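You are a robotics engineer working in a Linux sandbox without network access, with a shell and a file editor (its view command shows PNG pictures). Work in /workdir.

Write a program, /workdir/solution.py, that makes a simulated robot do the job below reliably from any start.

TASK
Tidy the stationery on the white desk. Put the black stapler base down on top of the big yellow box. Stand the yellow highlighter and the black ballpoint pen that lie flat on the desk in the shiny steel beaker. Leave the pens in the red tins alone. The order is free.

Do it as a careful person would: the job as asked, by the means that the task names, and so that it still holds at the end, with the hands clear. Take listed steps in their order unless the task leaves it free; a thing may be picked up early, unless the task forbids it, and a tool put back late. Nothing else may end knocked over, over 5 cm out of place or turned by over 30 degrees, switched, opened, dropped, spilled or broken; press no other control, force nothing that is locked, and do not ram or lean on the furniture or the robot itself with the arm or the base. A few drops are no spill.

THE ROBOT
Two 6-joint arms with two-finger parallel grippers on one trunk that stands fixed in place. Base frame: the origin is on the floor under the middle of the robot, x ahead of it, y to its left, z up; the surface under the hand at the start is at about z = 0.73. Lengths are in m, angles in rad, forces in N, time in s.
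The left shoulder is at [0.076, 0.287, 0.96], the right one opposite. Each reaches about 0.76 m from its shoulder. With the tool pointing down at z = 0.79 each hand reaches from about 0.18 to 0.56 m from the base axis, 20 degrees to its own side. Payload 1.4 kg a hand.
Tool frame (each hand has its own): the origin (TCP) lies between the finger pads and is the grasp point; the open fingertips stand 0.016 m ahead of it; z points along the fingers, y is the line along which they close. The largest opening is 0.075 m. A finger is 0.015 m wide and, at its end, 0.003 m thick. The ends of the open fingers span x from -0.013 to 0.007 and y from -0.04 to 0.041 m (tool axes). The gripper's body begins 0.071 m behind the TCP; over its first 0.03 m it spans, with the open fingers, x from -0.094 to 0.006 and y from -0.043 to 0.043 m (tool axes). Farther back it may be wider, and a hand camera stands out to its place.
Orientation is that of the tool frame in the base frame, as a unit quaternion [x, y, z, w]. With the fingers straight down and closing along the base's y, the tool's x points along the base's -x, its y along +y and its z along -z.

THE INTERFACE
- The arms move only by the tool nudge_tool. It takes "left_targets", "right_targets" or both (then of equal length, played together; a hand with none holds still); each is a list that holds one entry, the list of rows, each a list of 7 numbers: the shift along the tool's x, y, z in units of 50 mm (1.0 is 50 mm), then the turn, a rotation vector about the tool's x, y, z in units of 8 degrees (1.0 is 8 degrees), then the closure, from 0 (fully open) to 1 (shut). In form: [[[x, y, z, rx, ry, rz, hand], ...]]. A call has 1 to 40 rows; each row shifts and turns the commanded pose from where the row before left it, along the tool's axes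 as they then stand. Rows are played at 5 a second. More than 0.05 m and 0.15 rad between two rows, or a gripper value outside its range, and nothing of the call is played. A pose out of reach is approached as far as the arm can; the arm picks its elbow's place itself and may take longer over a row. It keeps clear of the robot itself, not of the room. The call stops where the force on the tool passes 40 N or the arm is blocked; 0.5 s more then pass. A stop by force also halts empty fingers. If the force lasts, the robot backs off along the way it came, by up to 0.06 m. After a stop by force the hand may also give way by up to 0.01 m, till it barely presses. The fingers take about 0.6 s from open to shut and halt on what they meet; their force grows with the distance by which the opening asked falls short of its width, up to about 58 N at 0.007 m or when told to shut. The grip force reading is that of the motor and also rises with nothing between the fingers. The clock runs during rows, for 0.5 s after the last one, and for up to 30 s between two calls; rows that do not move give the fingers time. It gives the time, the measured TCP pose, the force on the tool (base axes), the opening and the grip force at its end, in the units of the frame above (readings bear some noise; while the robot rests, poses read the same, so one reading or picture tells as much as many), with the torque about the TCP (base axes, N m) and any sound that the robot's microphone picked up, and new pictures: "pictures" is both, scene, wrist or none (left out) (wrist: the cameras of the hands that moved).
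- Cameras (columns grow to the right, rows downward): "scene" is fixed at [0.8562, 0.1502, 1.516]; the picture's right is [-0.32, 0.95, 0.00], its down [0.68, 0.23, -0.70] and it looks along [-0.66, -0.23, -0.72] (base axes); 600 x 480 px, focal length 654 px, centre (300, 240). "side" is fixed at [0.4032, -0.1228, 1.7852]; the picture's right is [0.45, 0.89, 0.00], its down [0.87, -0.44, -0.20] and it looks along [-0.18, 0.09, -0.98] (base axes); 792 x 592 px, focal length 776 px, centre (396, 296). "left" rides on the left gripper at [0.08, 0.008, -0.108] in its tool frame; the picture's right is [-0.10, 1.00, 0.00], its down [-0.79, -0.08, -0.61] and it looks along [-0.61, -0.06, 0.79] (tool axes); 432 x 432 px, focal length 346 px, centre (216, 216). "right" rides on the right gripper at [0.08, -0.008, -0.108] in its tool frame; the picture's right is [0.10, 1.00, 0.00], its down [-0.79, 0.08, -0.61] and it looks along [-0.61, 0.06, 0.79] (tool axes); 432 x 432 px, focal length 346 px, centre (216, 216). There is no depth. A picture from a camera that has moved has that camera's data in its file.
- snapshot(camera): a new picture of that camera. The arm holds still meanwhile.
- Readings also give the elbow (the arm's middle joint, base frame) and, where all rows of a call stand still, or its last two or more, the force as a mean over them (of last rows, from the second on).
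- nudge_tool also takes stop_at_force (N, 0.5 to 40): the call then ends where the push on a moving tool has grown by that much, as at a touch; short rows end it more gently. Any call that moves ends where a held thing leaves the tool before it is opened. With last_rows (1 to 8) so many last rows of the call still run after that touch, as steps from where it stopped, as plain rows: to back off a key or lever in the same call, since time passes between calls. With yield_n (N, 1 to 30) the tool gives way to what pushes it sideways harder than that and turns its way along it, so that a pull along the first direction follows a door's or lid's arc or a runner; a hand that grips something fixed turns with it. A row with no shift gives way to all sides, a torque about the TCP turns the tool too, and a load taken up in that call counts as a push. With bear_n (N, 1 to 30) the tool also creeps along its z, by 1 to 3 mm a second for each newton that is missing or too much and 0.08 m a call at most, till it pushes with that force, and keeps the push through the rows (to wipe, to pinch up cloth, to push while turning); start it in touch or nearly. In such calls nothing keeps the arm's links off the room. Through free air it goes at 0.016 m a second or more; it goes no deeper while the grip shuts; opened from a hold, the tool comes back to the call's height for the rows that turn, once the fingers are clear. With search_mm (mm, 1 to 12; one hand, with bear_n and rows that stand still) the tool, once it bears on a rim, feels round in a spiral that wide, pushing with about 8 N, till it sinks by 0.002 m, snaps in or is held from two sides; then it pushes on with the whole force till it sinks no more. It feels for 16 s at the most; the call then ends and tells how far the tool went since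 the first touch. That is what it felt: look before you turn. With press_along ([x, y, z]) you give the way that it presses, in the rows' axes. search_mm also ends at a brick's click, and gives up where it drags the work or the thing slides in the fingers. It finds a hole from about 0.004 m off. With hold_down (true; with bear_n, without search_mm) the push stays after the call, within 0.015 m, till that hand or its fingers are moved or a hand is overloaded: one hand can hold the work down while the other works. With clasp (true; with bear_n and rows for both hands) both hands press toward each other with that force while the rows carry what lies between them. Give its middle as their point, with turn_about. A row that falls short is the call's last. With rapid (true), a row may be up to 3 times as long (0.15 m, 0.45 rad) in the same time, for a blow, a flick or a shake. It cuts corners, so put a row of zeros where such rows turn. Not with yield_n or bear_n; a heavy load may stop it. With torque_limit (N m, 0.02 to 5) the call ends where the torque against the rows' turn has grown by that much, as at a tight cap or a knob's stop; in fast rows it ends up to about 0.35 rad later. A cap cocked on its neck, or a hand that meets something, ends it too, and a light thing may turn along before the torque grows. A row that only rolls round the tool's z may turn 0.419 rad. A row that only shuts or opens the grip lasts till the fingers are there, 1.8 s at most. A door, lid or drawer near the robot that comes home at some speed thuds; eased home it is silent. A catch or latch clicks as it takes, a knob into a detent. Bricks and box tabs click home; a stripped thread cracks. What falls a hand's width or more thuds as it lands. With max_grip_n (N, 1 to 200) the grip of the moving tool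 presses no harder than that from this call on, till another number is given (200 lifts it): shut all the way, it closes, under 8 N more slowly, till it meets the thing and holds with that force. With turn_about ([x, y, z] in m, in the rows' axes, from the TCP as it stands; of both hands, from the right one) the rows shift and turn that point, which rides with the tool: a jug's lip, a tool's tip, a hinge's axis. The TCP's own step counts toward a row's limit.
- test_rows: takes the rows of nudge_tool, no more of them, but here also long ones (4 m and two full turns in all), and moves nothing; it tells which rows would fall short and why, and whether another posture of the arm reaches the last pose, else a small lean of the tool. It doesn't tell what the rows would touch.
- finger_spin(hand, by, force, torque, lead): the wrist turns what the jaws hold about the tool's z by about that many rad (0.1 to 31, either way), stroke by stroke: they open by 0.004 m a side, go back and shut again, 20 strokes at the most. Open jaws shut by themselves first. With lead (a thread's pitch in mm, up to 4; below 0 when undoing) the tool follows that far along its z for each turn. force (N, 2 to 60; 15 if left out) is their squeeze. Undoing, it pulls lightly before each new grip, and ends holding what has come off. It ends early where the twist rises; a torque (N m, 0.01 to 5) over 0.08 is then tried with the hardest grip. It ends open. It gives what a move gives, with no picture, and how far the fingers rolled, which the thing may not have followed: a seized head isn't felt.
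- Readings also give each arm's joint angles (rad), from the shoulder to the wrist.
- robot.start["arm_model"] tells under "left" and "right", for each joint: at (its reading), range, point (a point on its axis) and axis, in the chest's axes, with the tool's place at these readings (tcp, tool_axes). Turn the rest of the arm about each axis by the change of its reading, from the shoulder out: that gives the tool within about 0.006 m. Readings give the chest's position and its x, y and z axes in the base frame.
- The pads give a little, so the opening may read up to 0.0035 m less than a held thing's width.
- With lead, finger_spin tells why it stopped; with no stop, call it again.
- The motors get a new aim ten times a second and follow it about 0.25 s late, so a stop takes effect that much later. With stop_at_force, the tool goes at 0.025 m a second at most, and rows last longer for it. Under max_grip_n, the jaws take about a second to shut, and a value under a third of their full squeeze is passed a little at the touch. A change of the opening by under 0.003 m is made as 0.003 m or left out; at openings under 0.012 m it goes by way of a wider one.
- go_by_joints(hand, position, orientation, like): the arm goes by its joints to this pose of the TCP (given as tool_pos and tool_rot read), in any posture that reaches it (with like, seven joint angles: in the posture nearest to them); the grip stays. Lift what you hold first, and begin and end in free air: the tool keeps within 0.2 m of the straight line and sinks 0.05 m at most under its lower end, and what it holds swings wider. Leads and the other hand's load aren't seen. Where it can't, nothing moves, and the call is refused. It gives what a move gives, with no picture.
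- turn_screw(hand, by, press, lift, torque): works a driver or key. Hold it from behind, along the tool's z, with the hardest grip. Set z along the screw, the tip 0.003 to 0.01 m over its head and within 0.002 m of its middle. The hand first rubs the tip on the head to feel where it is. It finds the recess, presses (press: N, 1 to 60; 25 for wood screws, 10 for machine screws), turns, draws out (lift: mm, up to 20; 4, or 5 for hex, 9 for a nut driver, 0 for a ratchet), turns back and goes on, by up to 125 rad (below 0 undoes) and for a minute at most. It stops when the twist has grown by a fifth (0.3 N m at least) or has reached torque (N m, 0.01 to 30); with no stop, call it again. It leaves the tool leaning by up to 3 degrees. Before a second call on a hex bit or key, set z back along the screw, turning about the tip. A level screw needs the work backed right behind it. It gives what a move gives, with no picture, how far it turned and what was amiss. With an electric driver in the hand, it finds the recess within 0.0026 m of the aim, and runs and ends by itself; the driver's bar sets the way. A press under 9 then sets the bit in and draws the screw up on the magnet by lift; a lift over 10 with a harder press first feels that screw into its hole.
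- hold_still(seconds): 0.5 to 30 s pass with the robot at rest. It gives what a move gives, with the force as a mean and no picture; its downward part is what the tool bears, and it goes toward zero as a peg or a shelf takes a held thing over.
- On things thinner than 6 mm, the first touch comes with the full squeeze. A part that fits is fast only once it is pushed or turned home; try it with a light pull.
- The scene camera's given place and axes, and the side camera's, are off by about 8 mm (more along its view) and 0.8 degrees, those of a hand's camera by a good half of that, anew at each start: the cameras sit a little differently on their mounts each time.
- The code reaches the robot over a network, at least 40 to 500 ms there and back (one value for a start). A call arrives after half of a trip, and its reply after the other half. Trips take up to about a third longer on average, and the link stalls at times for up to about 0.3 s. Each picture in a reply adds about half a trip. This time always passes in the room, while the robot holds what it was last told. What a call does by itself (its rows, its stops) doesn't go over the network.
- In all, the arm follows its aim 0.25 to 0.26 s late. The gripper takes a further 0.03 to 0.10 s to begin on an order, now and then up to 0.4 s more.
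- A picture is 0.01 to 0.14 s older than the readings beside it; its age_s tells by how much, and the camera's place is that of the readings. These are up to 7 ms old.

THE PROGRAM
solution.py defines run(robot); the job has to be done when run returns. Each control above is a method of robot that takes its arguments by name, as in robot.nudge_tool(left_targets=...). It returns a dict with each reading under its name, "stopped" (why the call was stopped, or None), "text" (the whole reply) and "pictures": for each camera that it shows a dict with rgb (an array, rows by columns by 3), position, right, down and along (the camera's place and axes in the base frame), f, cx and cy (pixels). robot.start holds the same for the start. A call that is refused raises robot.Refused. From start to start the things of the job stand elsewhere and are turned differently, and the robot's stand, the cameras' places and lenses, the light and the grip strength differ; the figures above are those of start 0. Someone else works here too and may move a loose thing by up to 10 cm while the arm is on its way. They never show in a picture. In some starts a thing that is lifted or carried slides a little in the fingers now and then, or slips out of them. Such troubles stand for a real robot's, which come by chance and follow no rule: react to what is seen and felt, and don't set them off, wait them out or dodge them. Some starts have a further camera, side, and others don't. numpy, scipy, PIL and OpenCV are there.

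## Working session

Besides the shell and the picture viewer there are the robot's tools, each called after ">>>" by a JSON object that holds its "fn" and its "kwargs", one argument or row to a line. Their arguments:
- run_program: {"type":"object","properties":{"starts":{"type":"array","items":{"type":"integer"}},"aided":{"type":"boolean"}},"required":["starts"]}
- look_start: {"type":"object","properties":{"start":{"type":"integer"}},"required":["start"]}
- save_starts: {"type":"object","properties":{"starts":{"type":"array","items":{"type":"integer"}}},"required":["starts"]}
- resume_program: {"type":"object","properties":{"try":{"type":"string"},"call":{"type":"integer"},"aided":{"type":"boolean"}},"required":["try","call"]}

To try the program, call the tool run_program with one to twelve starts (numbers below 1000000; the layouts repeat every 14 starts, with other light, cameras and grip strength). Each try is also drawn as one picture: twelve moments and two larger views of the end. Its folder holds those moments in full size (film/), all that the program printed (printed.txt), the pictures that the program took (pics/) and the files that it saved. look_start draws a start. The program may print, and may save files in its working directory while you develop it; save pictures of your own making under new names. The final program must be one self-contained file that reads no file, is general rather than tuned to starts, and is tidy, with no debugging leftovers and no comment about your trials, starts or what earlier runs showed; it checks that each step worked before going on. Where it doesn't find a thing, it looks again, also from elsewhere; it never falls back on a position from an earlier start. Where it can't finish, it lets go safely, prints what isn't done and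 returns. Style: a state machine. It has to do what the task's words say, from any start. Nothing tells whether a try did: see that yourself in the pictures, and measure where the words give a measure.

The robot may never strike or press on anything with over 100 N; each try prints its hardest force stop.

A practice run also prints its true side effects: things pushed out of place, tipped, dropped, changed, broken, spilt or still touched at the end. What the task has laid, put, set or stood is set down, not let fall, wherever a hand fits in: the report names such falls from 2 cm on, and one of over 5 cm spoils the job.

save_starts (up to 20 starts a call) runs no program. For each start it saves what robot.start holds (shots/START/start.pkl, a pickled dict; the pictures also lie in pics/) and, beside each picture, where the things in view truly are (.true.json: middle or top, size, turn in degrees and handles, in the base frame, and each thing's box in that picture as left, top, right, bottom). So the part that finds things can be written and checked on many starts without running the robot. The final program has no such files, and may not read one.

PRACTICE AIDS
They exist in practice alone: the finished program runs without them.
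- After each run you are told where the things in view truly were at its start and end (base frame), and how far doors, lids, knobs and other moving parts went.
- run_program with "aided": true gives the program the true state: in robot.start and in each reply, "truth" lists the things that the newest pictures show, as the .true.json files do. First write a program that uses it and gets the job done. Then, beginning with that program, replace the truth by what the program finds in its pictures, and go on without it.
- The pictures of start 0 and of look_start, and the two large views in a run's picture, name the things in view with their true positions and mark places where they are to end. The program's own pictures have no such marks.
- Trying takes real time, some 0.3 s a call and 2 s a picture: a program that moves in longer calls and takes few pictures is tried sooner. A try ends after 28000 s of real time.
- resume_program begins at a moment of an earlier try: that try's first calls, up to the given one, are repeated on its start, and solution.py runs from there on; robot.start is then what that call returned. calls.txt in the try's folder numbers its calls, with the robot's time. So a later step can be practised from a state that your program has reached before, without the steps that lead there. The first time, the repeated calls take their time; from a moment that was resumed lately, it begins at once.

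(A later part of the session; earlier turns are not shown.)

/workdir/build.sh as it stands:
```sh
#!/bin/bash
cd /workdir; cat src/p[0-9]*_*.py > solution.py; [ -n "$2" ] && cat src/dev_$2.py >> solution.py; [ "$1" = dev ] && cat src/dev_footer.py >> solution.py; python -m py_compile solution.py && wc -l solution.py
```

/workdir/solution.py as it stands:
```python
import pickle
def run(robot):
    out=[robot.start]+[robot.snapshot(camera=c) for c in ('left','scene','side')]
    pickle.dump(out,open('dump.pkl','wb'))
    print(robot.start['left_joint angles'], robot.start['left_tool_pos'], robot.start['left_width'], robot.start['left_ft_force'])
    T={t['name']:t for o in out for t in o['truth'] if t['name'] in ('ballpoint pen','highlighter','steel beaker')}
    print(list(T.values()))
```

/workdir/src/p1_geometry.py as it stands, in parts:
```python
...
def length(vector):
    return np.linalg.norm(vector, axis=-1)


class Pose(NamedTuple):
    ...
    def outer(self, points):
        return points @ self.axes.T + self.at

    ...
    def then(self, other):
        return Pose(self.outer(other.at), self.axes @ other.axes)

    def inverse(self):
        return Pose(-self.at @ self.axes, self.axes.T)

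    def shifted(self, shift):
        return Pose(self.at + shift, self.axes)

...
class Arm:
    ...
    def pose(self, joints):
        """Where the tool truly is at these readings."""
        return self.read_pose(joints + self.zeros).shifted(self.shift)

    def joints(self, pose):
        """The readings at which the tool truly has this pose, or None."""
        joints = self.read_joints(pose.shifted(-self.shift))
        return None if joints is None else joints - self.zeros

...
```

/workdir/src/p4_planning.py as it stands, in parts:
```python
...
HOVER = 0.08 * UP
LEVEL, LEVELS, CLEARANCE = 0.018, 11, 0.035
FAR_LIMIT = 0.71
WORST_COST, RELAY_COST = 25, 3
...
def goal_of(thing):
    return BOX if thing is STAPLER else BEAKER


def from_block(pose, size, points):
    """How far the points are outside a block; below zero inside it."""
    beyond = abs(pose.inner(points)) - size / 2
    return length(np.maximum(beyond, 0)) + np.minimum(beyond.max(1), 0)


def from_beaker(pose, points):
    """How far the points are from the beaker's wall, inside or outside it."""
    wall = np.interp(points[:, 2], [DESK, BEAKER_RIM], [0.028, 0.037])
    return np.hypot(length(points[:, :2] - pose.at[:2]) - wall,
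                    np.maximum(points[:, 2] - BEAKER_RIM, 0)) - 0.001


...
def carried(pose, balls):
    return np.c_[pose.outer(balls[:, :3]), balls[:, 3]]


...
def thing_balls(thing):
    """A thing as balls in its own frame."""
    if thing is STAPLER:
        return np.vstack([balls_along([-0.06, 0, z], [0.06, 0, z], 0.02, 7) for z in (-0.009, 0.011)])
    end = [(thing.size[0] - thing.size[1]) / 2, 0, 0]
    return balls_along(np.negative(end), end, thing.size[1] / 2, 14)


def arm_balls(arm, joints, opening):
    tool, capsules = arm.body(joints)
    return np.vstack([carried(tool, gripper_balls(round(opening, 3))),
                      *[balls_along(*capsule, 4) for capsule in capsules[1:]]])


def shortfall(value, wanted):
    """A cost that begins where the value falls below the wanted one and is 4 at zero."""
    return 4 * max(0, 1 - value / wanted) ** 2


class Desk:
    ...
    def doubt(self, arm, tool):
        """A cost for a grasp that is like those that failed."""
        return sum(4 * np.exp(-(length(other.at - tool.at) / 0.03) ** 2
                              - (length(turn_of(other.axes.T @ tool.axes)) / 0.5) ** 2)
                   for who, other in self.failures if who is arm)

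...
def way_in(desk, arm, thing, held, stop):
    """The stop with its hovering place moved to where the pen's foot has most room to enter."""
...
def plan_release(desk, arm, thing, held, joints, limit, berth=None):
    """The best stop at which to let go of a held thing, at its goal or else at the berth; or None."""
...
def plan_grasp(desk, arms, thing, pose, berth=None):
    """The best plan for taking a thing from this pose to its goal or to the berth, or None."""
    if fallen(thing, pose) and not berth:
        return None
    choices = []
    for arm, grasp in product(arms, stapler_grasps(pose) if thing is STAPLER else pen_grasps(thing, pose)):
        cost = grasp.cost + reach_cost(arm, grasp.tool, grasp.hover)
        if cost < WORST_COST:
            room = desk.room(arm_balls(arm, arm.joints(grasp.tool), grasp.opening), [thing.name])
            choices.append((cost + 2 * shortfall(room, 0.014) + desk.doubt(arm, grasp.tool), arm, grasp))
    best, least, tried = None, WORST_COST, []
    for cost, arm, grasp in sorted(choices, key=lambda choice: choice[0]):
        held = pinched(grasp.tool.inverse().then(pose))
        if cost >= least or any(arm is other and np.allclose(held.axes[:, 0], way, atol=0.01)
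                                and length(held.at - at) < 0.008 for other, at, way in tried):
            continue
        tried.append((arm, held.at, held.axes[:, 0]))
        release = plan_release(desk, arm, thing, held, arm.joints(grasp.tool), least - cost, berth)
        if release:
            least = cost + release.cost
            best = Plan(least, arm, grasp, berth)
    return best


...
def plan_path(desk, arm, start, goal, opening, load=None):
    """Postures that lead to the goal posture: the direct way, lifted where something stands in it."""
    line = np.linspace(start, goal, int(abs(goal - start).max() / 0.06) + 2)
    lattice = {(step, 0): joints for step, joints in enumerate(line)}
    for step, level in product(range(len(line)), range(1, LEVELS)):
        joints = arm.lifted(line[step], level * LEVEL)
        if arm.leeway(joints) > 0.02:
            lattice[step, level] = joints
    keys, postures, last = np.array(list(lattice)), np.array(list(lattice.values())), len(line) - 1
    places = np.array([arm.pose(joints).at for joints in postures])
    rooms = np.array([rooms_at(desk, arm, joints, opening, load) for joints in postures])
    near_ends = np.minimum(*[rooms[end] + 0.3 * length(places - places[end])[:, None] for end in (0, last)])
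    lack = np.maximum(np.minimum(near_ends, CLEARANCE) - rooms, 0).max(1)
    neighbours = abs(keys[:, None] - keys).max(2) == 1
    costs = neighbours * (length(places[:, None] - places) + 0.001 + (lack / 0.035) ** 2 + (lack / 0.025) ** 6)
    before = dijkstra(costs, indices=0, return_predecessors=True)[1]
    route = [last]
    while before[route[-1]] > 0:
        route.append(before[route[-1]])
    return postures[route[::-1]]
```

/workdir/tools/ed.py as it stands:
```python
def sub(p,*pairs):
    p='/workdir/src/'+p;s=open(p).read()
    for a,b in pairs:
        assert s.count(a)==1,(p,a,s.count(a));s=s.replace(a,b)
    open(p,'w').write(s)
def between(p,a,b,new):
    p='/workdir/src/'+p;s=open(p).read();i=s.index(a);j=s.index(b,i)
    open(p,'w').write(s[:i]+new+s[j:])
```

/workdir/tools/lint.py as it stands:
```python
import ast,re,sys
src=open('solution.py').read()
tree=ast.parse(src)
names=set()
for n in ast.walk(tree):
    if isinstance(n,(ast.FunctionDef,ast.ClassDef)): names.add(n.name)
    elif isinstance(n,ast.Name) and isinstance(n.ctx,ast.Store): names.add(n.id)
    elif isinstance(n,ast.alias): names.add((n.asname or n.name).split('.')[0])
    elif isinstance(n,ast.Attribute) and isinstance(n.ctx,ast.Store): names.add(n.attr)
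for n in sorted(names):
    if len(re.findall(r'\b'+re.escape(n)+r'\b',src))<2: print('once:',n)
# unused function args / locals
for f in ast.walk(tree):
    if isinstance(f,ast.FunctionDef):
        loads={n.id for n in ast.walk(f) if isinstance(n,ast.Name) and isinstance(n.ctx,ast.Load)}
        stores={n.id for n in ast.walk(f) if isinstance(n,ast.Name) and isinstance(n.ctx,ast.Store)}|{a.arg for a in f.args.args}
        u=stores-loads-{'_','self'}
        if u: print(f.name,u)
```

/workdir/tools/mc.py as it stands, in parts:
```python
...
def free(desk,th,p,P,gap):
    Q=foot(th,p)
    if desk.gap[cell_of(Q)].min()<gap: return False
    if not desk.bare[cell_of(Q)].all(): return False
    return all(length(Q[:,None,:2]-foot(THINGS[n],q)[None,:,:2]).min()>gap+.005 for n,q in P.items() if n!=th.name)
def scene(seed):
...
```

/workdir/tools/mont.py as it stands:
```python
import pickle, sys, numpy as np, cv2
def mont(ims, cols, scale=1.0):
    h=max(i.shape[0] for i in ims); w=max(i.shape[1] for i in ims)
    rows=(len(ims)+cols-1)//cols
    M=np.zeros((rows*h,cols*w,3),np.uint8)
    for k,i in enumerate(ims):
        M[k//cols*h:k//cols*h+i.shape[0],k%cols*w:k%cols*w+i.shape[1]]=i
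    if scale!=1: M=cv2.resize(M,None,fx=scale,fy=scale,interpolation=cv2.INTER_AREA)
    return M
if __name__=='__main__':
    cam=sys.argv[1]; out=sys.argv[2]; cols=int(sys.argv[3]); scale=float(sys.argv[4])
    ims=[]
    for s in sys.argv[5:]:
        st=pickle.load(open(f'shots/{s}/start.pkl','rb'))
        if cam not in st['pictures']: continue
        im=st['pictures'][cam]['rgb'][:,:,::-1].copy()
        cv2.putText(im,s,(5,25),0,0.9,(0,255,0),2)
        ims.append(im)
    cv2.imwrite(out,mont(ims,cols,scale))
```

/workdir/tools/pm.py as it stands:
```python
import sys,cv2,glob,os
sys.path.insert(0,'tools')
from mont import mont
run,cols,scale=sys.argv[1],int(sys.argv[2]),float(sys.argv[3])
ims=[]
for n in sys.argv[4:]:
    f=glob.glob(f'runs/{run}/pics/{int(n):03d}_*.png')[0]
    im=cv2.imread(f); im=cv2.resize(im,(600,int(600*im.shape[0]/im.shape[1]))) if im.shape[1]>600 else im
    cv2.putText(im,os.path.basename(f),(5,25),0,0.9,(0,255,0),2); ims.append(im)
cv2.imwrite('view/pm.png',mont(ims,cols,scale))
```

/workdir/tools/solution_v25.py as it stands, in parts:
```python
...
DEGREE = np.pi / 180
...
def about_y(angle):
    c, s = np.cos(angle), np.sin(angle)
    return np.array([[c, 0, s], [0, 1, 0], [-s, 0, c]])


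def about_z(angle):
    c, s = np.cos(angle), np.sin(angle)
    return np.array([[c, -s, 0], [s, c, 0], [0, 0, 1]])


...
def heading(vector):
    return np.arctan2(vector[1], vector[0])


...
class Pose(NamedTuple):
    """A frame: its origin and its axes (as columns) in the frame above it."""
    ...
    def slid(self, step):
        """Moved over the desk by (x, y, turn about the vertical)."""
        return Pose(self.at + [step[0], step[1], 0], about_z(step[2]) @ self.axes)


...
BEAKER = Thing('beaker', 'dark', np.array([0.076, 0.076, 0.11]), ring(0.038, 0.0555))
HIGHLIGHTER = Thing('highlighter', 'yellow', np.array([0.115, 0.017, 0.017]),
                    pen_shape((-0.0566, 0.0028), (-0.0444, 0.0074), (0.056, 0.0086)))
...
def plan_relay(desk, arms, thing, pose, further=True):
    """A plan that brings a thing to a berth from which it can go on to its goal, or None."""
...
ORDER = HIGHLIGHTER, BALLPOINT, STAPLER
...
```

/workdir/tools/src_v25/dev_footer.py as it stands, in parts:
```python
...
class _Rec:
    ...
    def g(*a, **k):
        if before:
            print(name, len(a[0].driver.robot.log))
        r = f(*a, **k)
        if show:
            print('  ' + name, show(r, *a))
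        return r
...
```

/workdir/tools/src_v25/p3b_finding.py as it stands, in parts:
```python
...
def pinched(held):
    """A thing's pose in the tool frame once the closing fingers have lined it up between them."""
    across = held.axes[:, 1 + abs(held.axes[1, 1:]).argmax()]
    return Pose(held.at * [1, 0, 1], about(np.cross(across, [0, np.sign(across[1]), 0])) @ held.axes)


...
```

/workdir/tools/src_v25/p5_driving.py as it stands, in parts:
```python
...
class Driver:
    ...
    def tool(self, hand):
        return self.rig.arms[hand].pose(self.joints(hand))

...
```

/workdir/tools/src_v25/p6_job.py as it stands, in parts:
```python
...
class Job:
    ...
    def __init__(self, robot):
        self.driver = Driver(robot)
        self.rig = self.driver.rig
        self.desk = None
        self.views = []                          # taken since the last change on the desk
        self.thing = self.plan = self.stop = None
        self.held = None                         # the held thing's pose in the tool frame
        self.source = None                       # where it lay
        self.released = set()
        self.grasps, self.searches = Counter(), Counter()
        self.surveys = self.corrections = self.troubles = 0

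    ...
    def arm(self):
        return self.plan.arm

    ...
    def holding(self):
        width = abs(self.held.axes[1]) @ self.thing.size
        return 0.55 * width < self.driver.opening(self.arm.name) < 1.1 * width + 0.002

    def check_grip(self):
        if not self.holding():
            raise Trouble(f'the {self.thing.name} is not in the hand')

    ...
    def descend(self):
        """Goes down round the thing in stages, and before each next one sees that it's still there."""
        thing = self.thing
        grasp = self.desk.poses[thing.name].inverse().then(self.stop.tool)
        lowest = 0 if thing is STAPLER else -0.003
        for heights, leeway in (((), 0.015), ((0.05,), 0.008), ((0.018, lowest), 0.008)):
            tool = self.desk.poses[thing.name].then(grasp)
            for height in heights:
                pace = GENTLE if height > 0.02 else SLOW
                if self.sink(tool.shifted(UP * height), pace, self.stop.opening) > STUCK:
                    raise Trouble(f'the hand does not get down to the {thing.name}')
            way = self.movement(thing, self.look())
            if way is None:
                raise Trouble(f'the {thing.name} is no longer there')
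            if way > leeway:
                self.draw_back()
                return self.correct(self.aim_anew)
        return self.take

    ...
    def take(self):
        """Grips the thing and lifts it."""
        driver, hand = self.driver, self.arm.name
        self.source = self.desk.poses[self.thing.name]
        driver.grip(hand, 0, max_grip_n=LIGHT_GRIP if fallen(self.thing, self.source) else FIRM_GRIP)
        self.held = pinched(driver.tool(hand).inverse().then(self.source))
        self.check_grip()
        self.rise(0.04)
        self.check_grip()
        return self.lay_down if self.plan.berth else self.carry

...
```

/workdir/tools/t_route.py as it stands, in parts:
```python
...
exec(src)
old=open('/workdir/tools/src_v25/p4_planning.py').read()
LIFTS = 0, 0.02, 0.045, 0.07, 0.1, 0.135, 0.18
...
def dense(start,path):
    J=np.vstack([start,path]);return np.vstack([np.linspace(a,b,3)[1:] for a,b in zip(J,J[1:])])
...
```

```bash
cd /workdir; cat > /tmp/e1.py <<'E'
exec(open('tools/ed.py').read())
sub('p4_planning.py',('''        if cost < WORST_COST:
            room = desk.room(arm_balls(arm, arm.joints(grasp.tool), grasp.opening), [thing.name])
            choices.append((cost + 2 * shortfall(room, 0.014) + desk.doubt(arm, grasp.tool), arm, grasp))
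''','''        for tool, opening in ((grasp.tool, grasp.opening), (grasp.hover, FULL_OPENING)):
            if cost < WORST_COST:
                room = desk.room(arm_balls(arm, arm.joints(tool), opening), [thing.name])
                cost += 2 * shortfall(room, 0.014)
        choices.append((cost + desk.doubt(arm, grasp.tool), arm, grasp))
'''),
('''        held = pinched(grasp.tool.inverse().then(pose))
        if cost >= least or any(arm is other and np.allclose(held.axes[:, 0], way, atol=0.01)
                                and length(held.at - at) < 0.008 for other, at, way in tried):
            continue
''','''        if cost >= least:
            break
        held = pinched(grasp.tool.inverse().then(pose))
        if any(arm is other and np.allclose(held.axes[:, 0], way, atol=0.01)
               and length(held.at - at) < 0.008 for other, at, way in tried):
            continue
'''),
('max() / 0.06) + 2)\n    lattice','max() / 0.05) + 2)\n    lattice'))
sub('p6_job.py',('''        lowest = 0 if thing is STAPLER else -0.003
''','''        lowest = 0 if thing is STAPLER else -0.003 * min(1 + self.misses[thing], 3)
'''),
('''        self.grasps, self.searches = Counter(), Counter()
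''','''        self.grasps, self.misses, self.searches = Counter(), Counter(), Counter()
'''),
('''        self.held = pinched(driver.tool(hand).inverse().then(self.source))
        self.check_grip()
''','''        self.held = pinched(driver.tool(hand).inverse().then(self.source))
        self.misses[self.thing] += not self.holding()
        self.check_grip()
'''),
('''        """Goes down round the thing in stages, and before each next one sees that it's still there."""
''','''        """Goes down round the thing in stages, looking before each; deeper for a pen that was missed."""
'''))
E
python /tmp/e1.py; time python tools/t_ends.py '[28,11,88,20]+list(range(112,190))'
```

```text
246 none [(122, 'ballpoint pen'), (157, 'ballpoint pen'), (179, 'ballpoint pen')] room pct [0.    0.006 0.008 0.009 0.011] cost [2.45  5.65  9.695] time [2.1  3.15 5.2 ]
(28, 'highlighter', (np.float64(-0.0), 'trunk', -44, 'grasp', 0.25), np.float64(18.6), 0.7, np.float64(0.001), np.float64(0.011))
(184, 'ballpoint pen', (np.float64(0.002), 'beaker', -44, 'grasp', 0), np.float64(10.1), 2.6, np.float64(0.002), np.float64(0.011))
(133, 'highlighter', (np.float64(0.006), 'beaker', -329, 'rel', 0), np.float64(5.5), 0.6, np.float64(0.023), np.float64(0.006))
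(160, 'highlighter', (np.float64(0.006), 'beaker', -329, 'rel', 0), np.float64(5.1), 1.5, np.float64(0.016), np.float64(0.006))
(181, 'ballpoint pen', (np.float64(0.007), 'beaker', -27, 'grasp', 0), np.float64(7.3), 1.7, np.float64(0.007), np.float64(0.013))
(11, 'highlighter', (np.float64(0.008), 'beaker', -171, 'rel', 0), np.float64(3.1), 2.1, np.float64(0.03), np.float64(0.008))
(20, 'highlighter', (np.float64(0.008), 'beaker', -341, 'rel', 0), np.float64(3.4), 2.0, np.float64(0.036), np.float64(0.008))
(88, 'highlighter', (np.float64(0.008), 'beaker', -209, 'rel', 0), np.float64(6.7), 2.5, np.float64(0.01), np.float64(0.008))
(134, 'highlighter', (np.float64(0.008), 'beaker', -341, 'rel', 0), np.float64(3.1), 2.4, np.float64(0.06), np.float64(0.008))
(138, 'highlighter', (np.float64(0.008), 'beaker', -341, 'rel', 0), np.float64(3.1), 2.2, np.float64(0.014), np.float64(0.008))
(139, 'highlighter', (np.float64(0.008), 'beaker', -209, 'rel', 0), np.float64(6.3), 2.4, np.float64(0.055), np.float64(0.008))
(155, 'ballpoint pen', (np.float64(0.008), 'highlighter', -372, 'rel', 0), np.float64(6.4), 1.0, np.float64(0.026), np.float64(0.008))
(166, 'highlighter', (np.float64(0.008), 'beaker', -341, 'rel', 0), np.float64(3.1), 1.6, np.float64(0.042), np.float64(0.008))
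(177, 'highlighter', (np.float64(0.008), 'beaker', -341, 'rel', 0), np.float64(3.1), 2.7, np.float64(0.028), np.float64(0.008))
real	4m58.127s
user	9m27.504s
sys	0m0.256s
```

```bash
cd /workdir; cat > tools/t_none.py <<'E'
import sys
exec(open('/workdir/tools/mc.py').read().split("def trial")[0])
def trial(seed):
    rng,rig,desk=scene(seed);P=desk.poses;out=[]
    for th in ORDER[:2]:
        if rng.random()<0.3:
            for _ in range(50):
                a=rng.uniform(0,7);p=P[th.name].slid([*(rng.uniform(.05,.1)*np.array([np.cos(a),np.sin(a)])),0])
                if free(desk,th,p,P,0.01): P[th.name]=p;break
        if th is HIGHLIGHTER:
            az=rng.uniform(0,7);P[th.name]=Pose(P[BEAKER.name].at+about_z(az)@[0.01,0,0.007],about_z(az)@about_y(-73*DEGREE))
    t0=time.process_time();g=plan_relay(desk,rig.arms.values(),th,P[th.name])
    return seed,P[th.name].at,np.degrees(heading(P[th.name].axes[:,0])).round(),P[BEAKER.name].at,g and (g.cost,g.arm.name,g.berth.at),time.process_time()-t0
from multiprocessing import Pool
for r in Pool(2).map(trial,[122,157,179],1): print(r)
E
python tools/t_none.py; ./build.sh; python tools/lint.py; awk 'length>110' solution.py | head; awk '{ if (length>m) m=length } END {print m}' tools/solution_v25.py
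```

```text
(122, array([0.549, 0.33 , 0.735]), np.float64(-31.0), array([ 0.517, -0.174,  0.785]), (np.float64(7.842227561369869), 'left', array([0.342, 0.06 , 0.735])), 28.810034781)
(157, array([0.704, 0.307, 0.735]), np.float64(-114.0), array([ 0.413, -0.096,  0.785]), None, 0.5000188379999999)
(179, array([0.571, 0.219, 0.735]), np.float64(37.0), array([ 0.462, -0.178,  0.785]), (np.float64(7.091052393727605), 'left', array([0.342, 0.06 , 0.735])), 22.870321219)
1649 solution.py
once: run
    costs = neighbours * (length(places[:, None] - places) + 0.001 + (lack / 0.035) ** 2 + (lack / 0.025) ** 6)
110
```

```bash
cd /workdir; cat > /tmp/e1.py <<'E'
exec(open('tools/ed.py').read())
sub('p4_planning.py',('''    neighbours = abs(keys[:, None] - keys).max(2) == 1
    costs = neighbours * (length(places[:, None] - places) + 0.001 + (lack / 0.035) ** 2 + (lack / 0.025) ** 6)
''','''    toll = 0.001 + (lack / 0.035) ** 2 + (lack / 0.025) ** 6
    costs = (abs(keys[:, None] - keys).max(2) == 1) * (length(places[:, None] - places) + toll)
'''),
('''LEVEL, LEVELS, CLEARANCE = 0.018, 11, 0.035
''','''LEVEL, LEVELS = 0.018, 11          # the heights by which a path may be lifted
CLEARANCE = 0.035
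'''))
E
python /tmp/e1.py; ./build.sh dev; awk 'length>110' src/p*.py | head; python tools/t_115.py | tail -5
```

```text
1708 solution.py
[0.5   0.005 1.01 ] [ 0.49  -0.007  0.889] gap 0.075 clut 0.747 [0.046 0.041]
[ 0.497 -0.011  1.004] [ 0.49  -0.019  0.882] gap 0.076 clut 0.747 [0.035 0.029]
[ 0.492 -0.028  0.997] [ 0.489 -0.03   0.875] gap 0.078 clut 0.747 [0.025 0.019]
[ 0.486 -0.044  0.99 ] [ 0.486 -0.042  0.868] gap 0.082 clut 0.747 [0.019 0.013]
[ 0.476 -0.057  0.984] [ 0.481 -0.05   0.862] gap 0.086 clut 0.747 [0.015 0.011]
```

>>> {"fn": "run_program", "kwargs": {
  "starts": [115,100,3,17,31],
  "aided": true
}}

```text
start 115: the program ran to its end; ended at 205 s after 157 calls; force stops 0; side effects: none; picture: runs/030_start115/film.png
truly, at the start (base frame, m): stapler middle [0.381, 0.132, 0.746], turned 106.0 degrees; photo paper box middle [0.38, 0.31, 0.755], turned 158.0 degrees; highlighter middle [0.428, -0.22, 0.739], turned 44.0 degrees; steel beaker middle [0.496, -0.048, 0.785], turned -92.0 degrees; ballpoint pen middle [0.607, 0.25, 0.735], turned 115.0 degrees; computer mouse middle [0.59, -0.29, 0.749], turned -10.0 degrees; document folder middle [0.45, -0.548, 0.747], turned -88.0 degrees; stapler arm middle [0.381, 0.133, 0.771], turned to -0.0 degrees (shut 0.0, open 9.0); document folder middle [0.45, -0.548, 0.74], turned -89.0 degrees; document folder middle [0.45, -0.548, 0.733], turned -91.0 degrees; keyboard right key middle [0.592, -0.126, 0.743], slid to -0.0 (shut 0.0, open 0.003); keyboard down key middle [0.613, -0.125, 0.743], slid to -0.0 (shut 0.0, open 0.003); sticky note pad middle [0.55, -0.55, 0.755], turned -65.0 degrees; keyboard left key middle [0.591, -0.088, 0.743], slid to -0.0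 (shut 0.0, open 0.003); keyboard up key middle [0.612, -0.087, 0.743], slid to -0.0 (shut 0.0, open 0.003); enter key middle [0.645, -0.124, 0.743], slid to -0.0 (shut 0.0, open 0.003)
truly, at the end (base frame, m): stapler middle [0.384, 0.31, 0.796], turned 158.0 degrees; photo paper box middle [0.38, 0.31, 0.755], turned 158.0 degrees; highlighter middle [0.492, -0.033, 0.792], turned 89.0 degrees; steel beaker middle [0.496, -0.048, 0.785], turned -92.0 degrees; ballpoint pen middle [0.511, -0.048, 0.801], turned 21.0 degrees; stapler arm middle [0.383, 0.31, 0.821], turned to -0.0 degrees (shut 0.0, open 9.0); document folder middle [0.45, -0.548, 0.747], turned -88.0 degrees; document folder middle [0.45, -0.548, 0.74], turned -89.0 degrees; document folder middle [0.45, -0.548, 0.733], turned -91.0 degrees; sticky note pad middle [0.55, -0.55, 0.755], turned -65.0 degrees
truly, parts that move: stapler arm turns from 0 (shut) to 9 (open) degrees: -0 at the start, -0 to -0 on the way, -0 at the end; keyboard right key slides from 0 (shut) to 3 (open) mm: -0 at the start, -0 to -0 on the way, -0 at the end; keyboard down key slides from 0 (shut) to 3 (open) mm: -0 at the start, -0 to -0 on the way, -0 at the end; keyboard left key slides from 0 (shut) to 3 (open) mm: -0 at the start, -0 to -0 on the way, -0 at the end; keyboard up key slides from 0 (shut) to 3 (open) mm: -0 at the start, -0 to -0 on the way, -0 at the end; enter key slides from 0 (shut) to 3 (open) mm: -0 at the start, -0 to -0 on the way, -0 at the end; keyboard ctrl key slides from 0 (shut) to 3 (open) mm: -0 at the start, -0 to -0 on the way, -0 at the end; keyboard shift key slides from 0 (shut) to 3 (open) mm: -0 at the start, -0 to -0 on the way, -0 at the end

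start 100: the program ran to its end; ended at 208 s after 147 calls; force stops 0; side effects: none; picture: runs/030_start100/film.png
truly, at the start (base frame, m): stapler middle [0.522, 0.042, 0.746], turned -86.0 degrees; photo paper box middle [0.46, 0.27, 0.755], turned -32.0 degrees; highlighter middle [0.382, -0.228, 0.739], turned -58.0 degrees; steel beaker middle [0.508, -0.117, 0.785], turned 61.0 degrees; ballpoint pen middle [0.582, 0.141, 0.735], turned -95.0 degrees; computer mouse middle [0.64, -0.29, 0.749], turned -10.0 degrees; document folder middle [0.5, -0.548, 0.747], turned -88.0 degrees; document folder middle [0.5, -0.548, 0.74], turned -89.0 degrees; document folder middle [0.5, -0.548, 0.733], turned -91.0 degrees; keyboard right key middle [0.642, -0.126, 0.743], slid to -0.0 (shut 0.0, open 0.003); sticky note pad middle [0.6, -0.55, 0.755], turned -65.0 degrees; keyboard down key middle [0.663, -0.125, 0.743], slid to -0.0 (shut 0.0, open 0.003); keyboard left key middle [0.641, -0.088, 0.743], slid to -0.0 (shut 0.0, open 0.003); keyboard up key middle [0.662, -0.087, 0.743], slid to -0.0 (shut 0.0, open 0.003); enter key middle [0.695, -0.124, 0.743], slid to -0.0 (shut 0.0, open 0.003); stapler arm middle [0.522, 0.041, 0.771], turned to -0.0 degrees (shut 0.0, open 9.0)
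truly, at the end (base frame, m): stapler middle [0.457, 0.274, 0.796], turned -32.0 degrees; photo paper box middle [0.46, 0.27, 0.755], turned -32.0 degrees; highlighter middle [0.519, -0.114, 0.792], turned -12.0 degrees; steel beaker middle [0.508, -0.117, 0.785], turned 60.0 degrees; ballpoint pen middle [0.507, -0.115, 0.803], turned 175.0 degrees; stapler arm middle [0.458, 0.273, 0.821], turned to -0.0 degrees (shut 0.0, open 9.0); document folder middle [0.5, -0.548, 0.747], turned -88.0 degrees; document folder middle [0.5, -0.548, 0.74], turned -89.0 degrees; document folder middle [0.5, -0.548, 0.733], turned -91.0 degrees
truly, parts that move: keyboard right key slides from 0 (shut) to 3 (open) mm: -0 at the start, -0 to -0 on the way, -0 at the end; keyboard down key slides from 0 (shut) to 3 (open) mm: -0 at the start, -0 to -0 on the way, -0 at the end; keyboard left key slides from 0 (shut) to 3 (open) mm: -0 at the start, -0 to -0 on the way, -0 at the end; keyboard up key slides from 0 (shut) to 3 (open) mm: -0 at the start, -0 to -0 on the way, -0 at the end; enter key slides from 0 (shut) to 3 (open) mm: -0 at the start, -0 to -0 on the way, -0 at the end; stapler arm turns from 0 (shut) to 9 (open) degrees: -0 at the start, -0 to -0 on the way, -0 at the end; keyboard ctrl key slides from 0 (shut) to 3 (open) mm: -0 at the start, -0 to -0 on the way, -0 at the end; keyboard fn key slides from 0 (shut) to 3 (open) mm: -0 at the start, -0 to -0 on the way, -0 at the end

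start 3: the program ran to its end; ended at 262 s after 155 calls; force stops 0; side effects: none; picture: runs/030_start3/film.png
truly, at the start (base frame, m): stapler middle [0.381, 0.132, 0.746], turned 106.0 degrees; photo paper box middle [0.38, 0.31, 0.755], turned 158.0 degrees; highlighter middle [0.428, -0.22, 0.739], turned 44.0 degrees; steel beaker middle [0.496, -0.048, 0.785], turned -92.0 degrees; ballpoint pen middle [0.607, 0.25, 0.735], turned 115.0 degrees; computer mouse middle [0.59, -0.29, 0.749], turned -10.0 degrees; stapler arm middle [0.381, 0.133, 0.771], turned to -0.0 degrees (shut 0.0, open 9.0); document folder middle [0.45, -0.548, 0.747], turned -88.0 degrees; document folder middle [0.45, -0.548, 0.74], turned -89.0 degrees; document folder middle [0.45, -0.548, 0.733], turned -91.0 degrees; keyboard right key middle [0.592, -0.126, 0.743], slid to -0.0 (shut 0.0, open 0.003); keyboard down key middle [0.613, -0.125, 0.743], slid to -0.0 (shut 0.0, open 0.003); keyboard left key middle [0.591, -0.088, 0.743], slid to -0.0 (shut 0.0, open 0.003); sticky note pad middle [0.55, -0.55, 0.755], turned -65.0 degrees; keyboard up key middle [0.612, -0.087, 0.743], slid to -0.0 (shut 0.0, open 0.003); enter key middle [0.645, -0.124, 0.743], slid to -0.0 (shut 0.0, open 0.003)
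truly, at the end (base frame, m): stapler middle [0.381, 0.309, 0.796], turned 159.0 degrees; photo paper box middle [0.38, 0.31, 0.755], turned 158.0 degrees; highlighter middle [0.508, -0.052, 0.791], turned -180.0 degrees; steel beaker middle [0.496, -0.048, 0.785], turned -92.0 degrees; ballpoint pen middle [0.478, -0.046, 0.804], turned 15.0 degrees; stapler arm middle [0.38, 0.31, 0.821], turned to -0.0 degrees (shut 0.0, open 9.0); document folder middle [0.45, -0.548, 0.747], turned -88.0 degrees; document folder middle [0.45, -0.548, 0.74], turned -89.0 degrees; document folder middle [0.45, -0.548, 0.733], turned -91.0 degrees; thick envelope middle [0.4, 0.765, 0.744], turned -93.0 degrees; sticky note pad middle [0.55, -0.55, 0.755], turned -65.0 degrees; notebook middle [0.39, 0.788, 0.736], turned -90.0 degrees
truly, parts that move: stapler arm turns from 0 (shut) to 9 (open) degrees: -0 at the start, -0 to -0 on the way, -0 at the end; keyboard right key slides from 0 (shut) to 3 (open) mm: -0 at the start, -0 to -0 on the way, -0 at the end; keyboard down key slides from 0 (shut) to 3 (open) mm: -0 at the start, -0 to -0 on the way, -0 at the end; keyboard left key slides from 0 (shut) to 3 (open) mm: -0 at the start, -0 to -0 on the way, -0 at the end; keyboard up key slides from 0 (shut) to 3 (open) mm: -0 at the start, -0 to -0 on the way, -0 at the end; enter key slides from 0 (shut) to 3 (open) mm: -0 at the start, -0 to -0 on the way, -0 at the end; keyboard ctrl key slides from 0 (shut) to 3 (open) mm: -0 at the start, -0 to -0 on the way, -0 at the end; keyboard shift key slides from 0 (shut) to 3 (open) mm: -0 at the start, -0 to -0 on the way, -0 at the end

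start 17: the program ran to its end; ended at 204 s after 143 calls; force stops 0; side effects: none; picture: runs/030_start17/film.png
truly, at the start (base frame, m): stapler middle [0.381, 0.132, 0.746], turned 106.0 degrees; photo paper box middle [0.38, 0.31, 0.755], turned 158.0 degrees; highlighter middle [0.428, -0.22, 0.739], turned 44.0 degrees; steel beaker middle [0.496, -0.048, 0.785], turned -92.0 degrees; ballpoint pen middle [0.607, 0.25, 0.735], turned 115.0 degrees; computer mouse middle [0.59, -0.29, 0.749], turned -10.0 degrees; stapler arm middle [0.381, 0.133, 0.771], turned to -0.0 degrees (shut 0.0, open 9.0); document folder middle [0.45, -0.548, 0.747], turned -88.0 degrees; document folder middle [0.45, -0.548, 0.74], turned -89.0 degrees; document folder middle [0.45, -0.548, 0.733], turned -91.0 degrees; keyboard right key middle [0.592, -0.126, 0.743], slid to -0.0 (shut 0.0, open 0.003); keyboard down key middle [0.613, -0.125, 0.743], slid to -0.0 (shut 0.0, open 0.003); sticky note pad middle [0.55, -0.55, 0.755], turned -65.0 degrees; keyboard left key middle [0.591, -0.088, 0.743], slid to -0.0 (shut 0.0, open 0.003); keyboard up key middle [0.612, -0.087, 0.743], slid to -0.0 (shut 0.0, open 0.003); enter key middle [0.645, -0.124, 0.743], slid to -0.0 (shut 0.0, open 0.003)
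truly, at the end (base frame, m): stapler middle [0.383, 0.308, 0.796], turned 159.0 degrees; photo paper box middle [0.38, 0.31, 0.755], turned 158.0 degrees; highlighter middle [0.485, -0.042, 0.791], turned 112.0 degrees; steel beaker middle [0.495, -0.049, 0.785], turned -91.0 degrees; ballpoint pen middle [0.508, -0.056, 0.801], turned 4.0 degrees; stapler arm middle [0.382, 0.309, 0.821], turned to -0.0 degrees (shut 0.0, open 9.0); document folder middle [0.45, -0.548, 0.747], turned -88.0 degrees; document folder middle [0.45, -0.548, 0.74], turned -89.0 degrees; document folder middle [0.45, -0.548, 0.733], turned -91.0 degrees; thick envelope middle [0.4, 0.765, 0.744], turned -93.0 degrees; sticky note pad middle [0.55, -0.55, 0.755], turned -65.0 degrees; notebook middle [0.39, 0.788, 0.736], turned -90.0 degrees
truly, parts that move: stapler arm turns from 0 (shut) to 9 (open) degrees: -0 at the start, -0 to -0 on the way, -0 at the end; keyboard right key slides from 0 (shut) to 3 (open) mm: -0 at the start, -0 to -0 on the way, -0 at the end; keyboard down key slides from 0 (shut) to 3 (open) mm: -0 at the start, -0 to -0 on the way, -0 at the end; keyboard left key slides from 0 (shut) to 3 (open) mm: -0 at the start, -0 to -0 on the way, -0 at the end; keyboard up key slides from 0 (shut) to 3 (open) mm: -0 at the start, -0 to -0 on the way, -0 at the end; enter key slides from 0 (shut) to 3 (open) mm: -0 at the start, -0 to -0 on the way, -0 at the end; keyboard del key slides from 0 (shut) to 3 (open) mm: -0 at the start, -0 to -0 on the way, -0 at the end; keyboard ctrl key slides from 0 (shut) to 3 (open) mm: -0 at the start, -0 to -0 on the way, -0 at the end

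start 31: the program ran to its end; ended at 220 s after 144 calls; force stops 0; side effects: none; picture: runs/030_start31/film.png
truly, at the start (base frame, m): stapler middle [0.381, 0.132, 0.746], turned 106.0 degrees; photo paper box middle [0.38, 0.31, 0.755], turned 158.0 degrees; highlighter middle [0.428, -0.22, 0.739], turned 44.0 degrees; steel beaker middle [0.496, -0.048, 0.785], turned -92.0 degrees; ballpoint pen middle [0.607, 0.25, 0.735], turned 115.0 degrees; computer mouse middle [0.59, -0.29, 0.749], turned -10.0 degrees; document folder middle [0.45, -0.548, 0.747], turned -88.0 degrees; document folder middle [0.45, -0.548, 0.74], turned -89.0 degrees; document folder middle [0.45, -0.548, 0.733], turned -91.0 degrees; stapler arm middle [0.381, 0.133, 0.771], turned to -0.0 degrees (shut 0.0, open 9.0); keyboard right key middle [0.592, -0.126, 0.743], slid to -0.0 (shut 0.0, open 0.003); keyboard down key middle [0.613, -0.125, 0.743], slid to -0.0 (shut 0.0, open 0.003); sticky note pad middle [0.55, -0.55, 0.755], turned -65.0 degrees; keyboard left key middle [0.591, -0.088, 0.743], slid to -0.0 (shut 0.0, open 0.003); keyboard up key middle [0.612, -0.087, 0.743], slid to -0.0 (shut 0.0, open 0.003); enter key middle [0.645, -0.124, 0.743], slid to -0.0 (shut 0.0, open 0.003)
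truly, at the end (base frame, m): stapler middle [0.385, 0.309, 0.796], turned 158.0 degrees; photo paper box middle [0.38, 0.31, 0.755], turned 158.0 degrees; highlighter middle [0.503, -0.048, 0.791], turned 1.0 degrees; steel beaker middle [0.496, -0.048, 0.785], turned -92.0 degrees; ballpoint pen middle [0.492, -0.07, 0.803], turned -80.0 degrees; stapler arm middle [0.383, 0.309, 0.821], turned to -0.0 degrees (shut 0.0, open 9.0); document folder middle [0.45, -0.548, 0.747], turned -88.0 degrees; document folder middle [0.45, -0.548, 0.74], turned -89.0 degrees; document folder middle [0.45, -0.548, 0.733], turned -91.0 degrees; sticky note pad middle [0.55, -0.55, 0.755], turned -65.0 degrees
truly, parts that move: stapler arm turns from 0 (shut) to 9 (open) degrees: -0 at the start, -0 to -0 on the way, -0 at the end; keyboard right key slides from 0 (shut) to 3 (open) mm: -0 at the start, -0 to -0 on the way, -0 at the end; keyboard down key slides from 0 (shut) to 3 (open) mm: -0 at the start, -0 to -0 on the way, -0 at the end; keyboard left key slides from 0 (shut) to 3 (open) mm: -0 at the start, -0 to -0 on the way, -0 at the end; keyboard up key slides from 0 (shut) to 3 (open) mm: -0 at the start, -0 to -0 on the way, -0 at the end; enter key slides from 0 (shut) to 3 (open) mm: -0 at the start, -0 to -0 on the way, -0 at the end; keyboard ctrl key slides from 0 (shut) to 3 (open) mm: -0 at the start, -0 to -0 on the way, -0 at the end; keyboard shift key slides from 0 (shut) to 3 (open) mm: -0 at the start, -0 to -0 on the way, -0 at the end
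```

```bash
cd /workdir; grep -h Trouble runs/030_*/dev.txt; grep -c aim_anew runs/030_*/dev.txt; cat > tools/t_shift.py <<'E'
import sys
exec(open('/workdir/tools/t_route.py').read().split("def judge")[0])
def trial(seed):
    sc=scene(seed);out=[]
    if not sc: return out
    rng,rig,desk=sc;P=desk.poses
    for th in ORDER:
        g=plan_grasp(desk,rig.arms.values(),th,P[th.name])
        if not g: continue
        c,arm,s,_=g;held=pinched(s.tool.inverse().then(P[th.name]));r=plan_release(desk,arm,th,held,arm.joints(s.tool),99)
        if th in PENS: r=way_in(desk,arm,th,held,r)
        up=arm.joints(s.tool.shifted(UP*0.025));G=goal_of(th);Q=[]
        while len(Q)<40:
            a=rng.uniform(0,7);p=P[G.name].slid([*(rng.uniform(.05,.1)*np.array([np.cos(a),np.sin(a)])),0])
            if free(desk,G,p,{k:v for k,v in P.items() if not (k==HIGHLIGHTER.name and th is not HIGHLIGHTER)},0.005) or rng.random()<0.005: Q.append(p)
        row=[]
        for f in (old_path,plan_path):
            D=dense(up,f(desk,arm,up,arm.joints(r.hover),th.size[1],(th,held)))
            B=np.vstack([np.vstack([arm_balls(arm,j,th.size[1]),carried(arm.pose(j).then(held),thing_balls(th))]) for j in D]);B=B[B[:,2]<0.92]
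            rooms=np.array([((from_beaker(q,B[:,:3]) if G is BEAKER else from_block(q,G.size,B[:,:3]))-B[:,3]).min() for q in Q])
            H=[arm.pose(j).then(held).outer(th.points)[:,2].min()-DESK for j in D]
            row+=[(rooms<0.005).mean(),np.mean(H),np.max(H)]
        out.append((th.name[:4],row))
        P[th.name]=r.tool.then(held)
        if th is HIGHLIGHTER:
            az=rng.uniform(0,7);P[th.name]=Pose(P[BEAKER.name].at+about_z(az)@[0.01,0,0.007],about_z(az)@about_y(-73*DEGREE))
    return out
from multiprocessing import Pool
R=sum(Pool(2).map(trial,eval(sys.argv[1]),1),[])
for k in sorted({r[0] for r in R}): print(k,'old hit,mean h,max h | new',np.mean([r[1] for r in R if r[0]==k],0))
E
time python tools/t_shift.py 'range(30)'
```

```text
Trouble: the ballpoint pen is no longer there.
runs/030_start100/dev.txt:0
runs/030_start115/dev.txt:0
runs/030_start17/dev.txt:0
runs/030_start3/dev.txt:1
runs/030_start31/dev.txt:0
ball old hit,mean h,max h | new [0.061 0.11  0.172 0.045 0.119 0.174]
high old hit,mean h,max h | new [0.218 0.123 0.196 0.171 0.126 0.177]
stap old hit,mean h,max h | new [0.001 0.109 0.138 0.007 0.114 0.148]
real	2m3.910s
user	4m3.212s
sys	0m0.256s
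```

```bash
cd /workdir; python - <<'E'
import glob,re,numpy as np
n=0
for f in sorted(glob.glob('runs/*/dev.txt')):
    n+=1;last={};state='';thing='';prev=[]
    for l in open(f):
        if not l.startswith(' '): state=l.strip()[:40];prev.append(state.split()[0]);continue
        m=re.match(r'\s+choose (\w+)',l)
        if m: thing=m.group(1)
        m=re.match(r'\s+locate (yellow box|beaker) \[([^\]]*)\]',l)
        if m:
            p=np.array(m.group(2).split(),float)
            if m.group(1) in last and np.linalg.norm(p-last[m.group(1)])>0.02: print(f[5:-8],m.group(1),round(np.linalg.norm(p-last[m.group(1)]),3),'job',thing,state,prev[-4:],l.strip()[-16:])
            last[m.group(1)]=p
print(n)
E
python tools/pm.py 024_start109 4 0.6 43 44 48 49 52 53 57 58
```

```text
016_start34 beaker 0.023 job  inspect 64 ['carry', 'lower', 'release', 'inspect'] p 1.00 2.00 0.73
73
```

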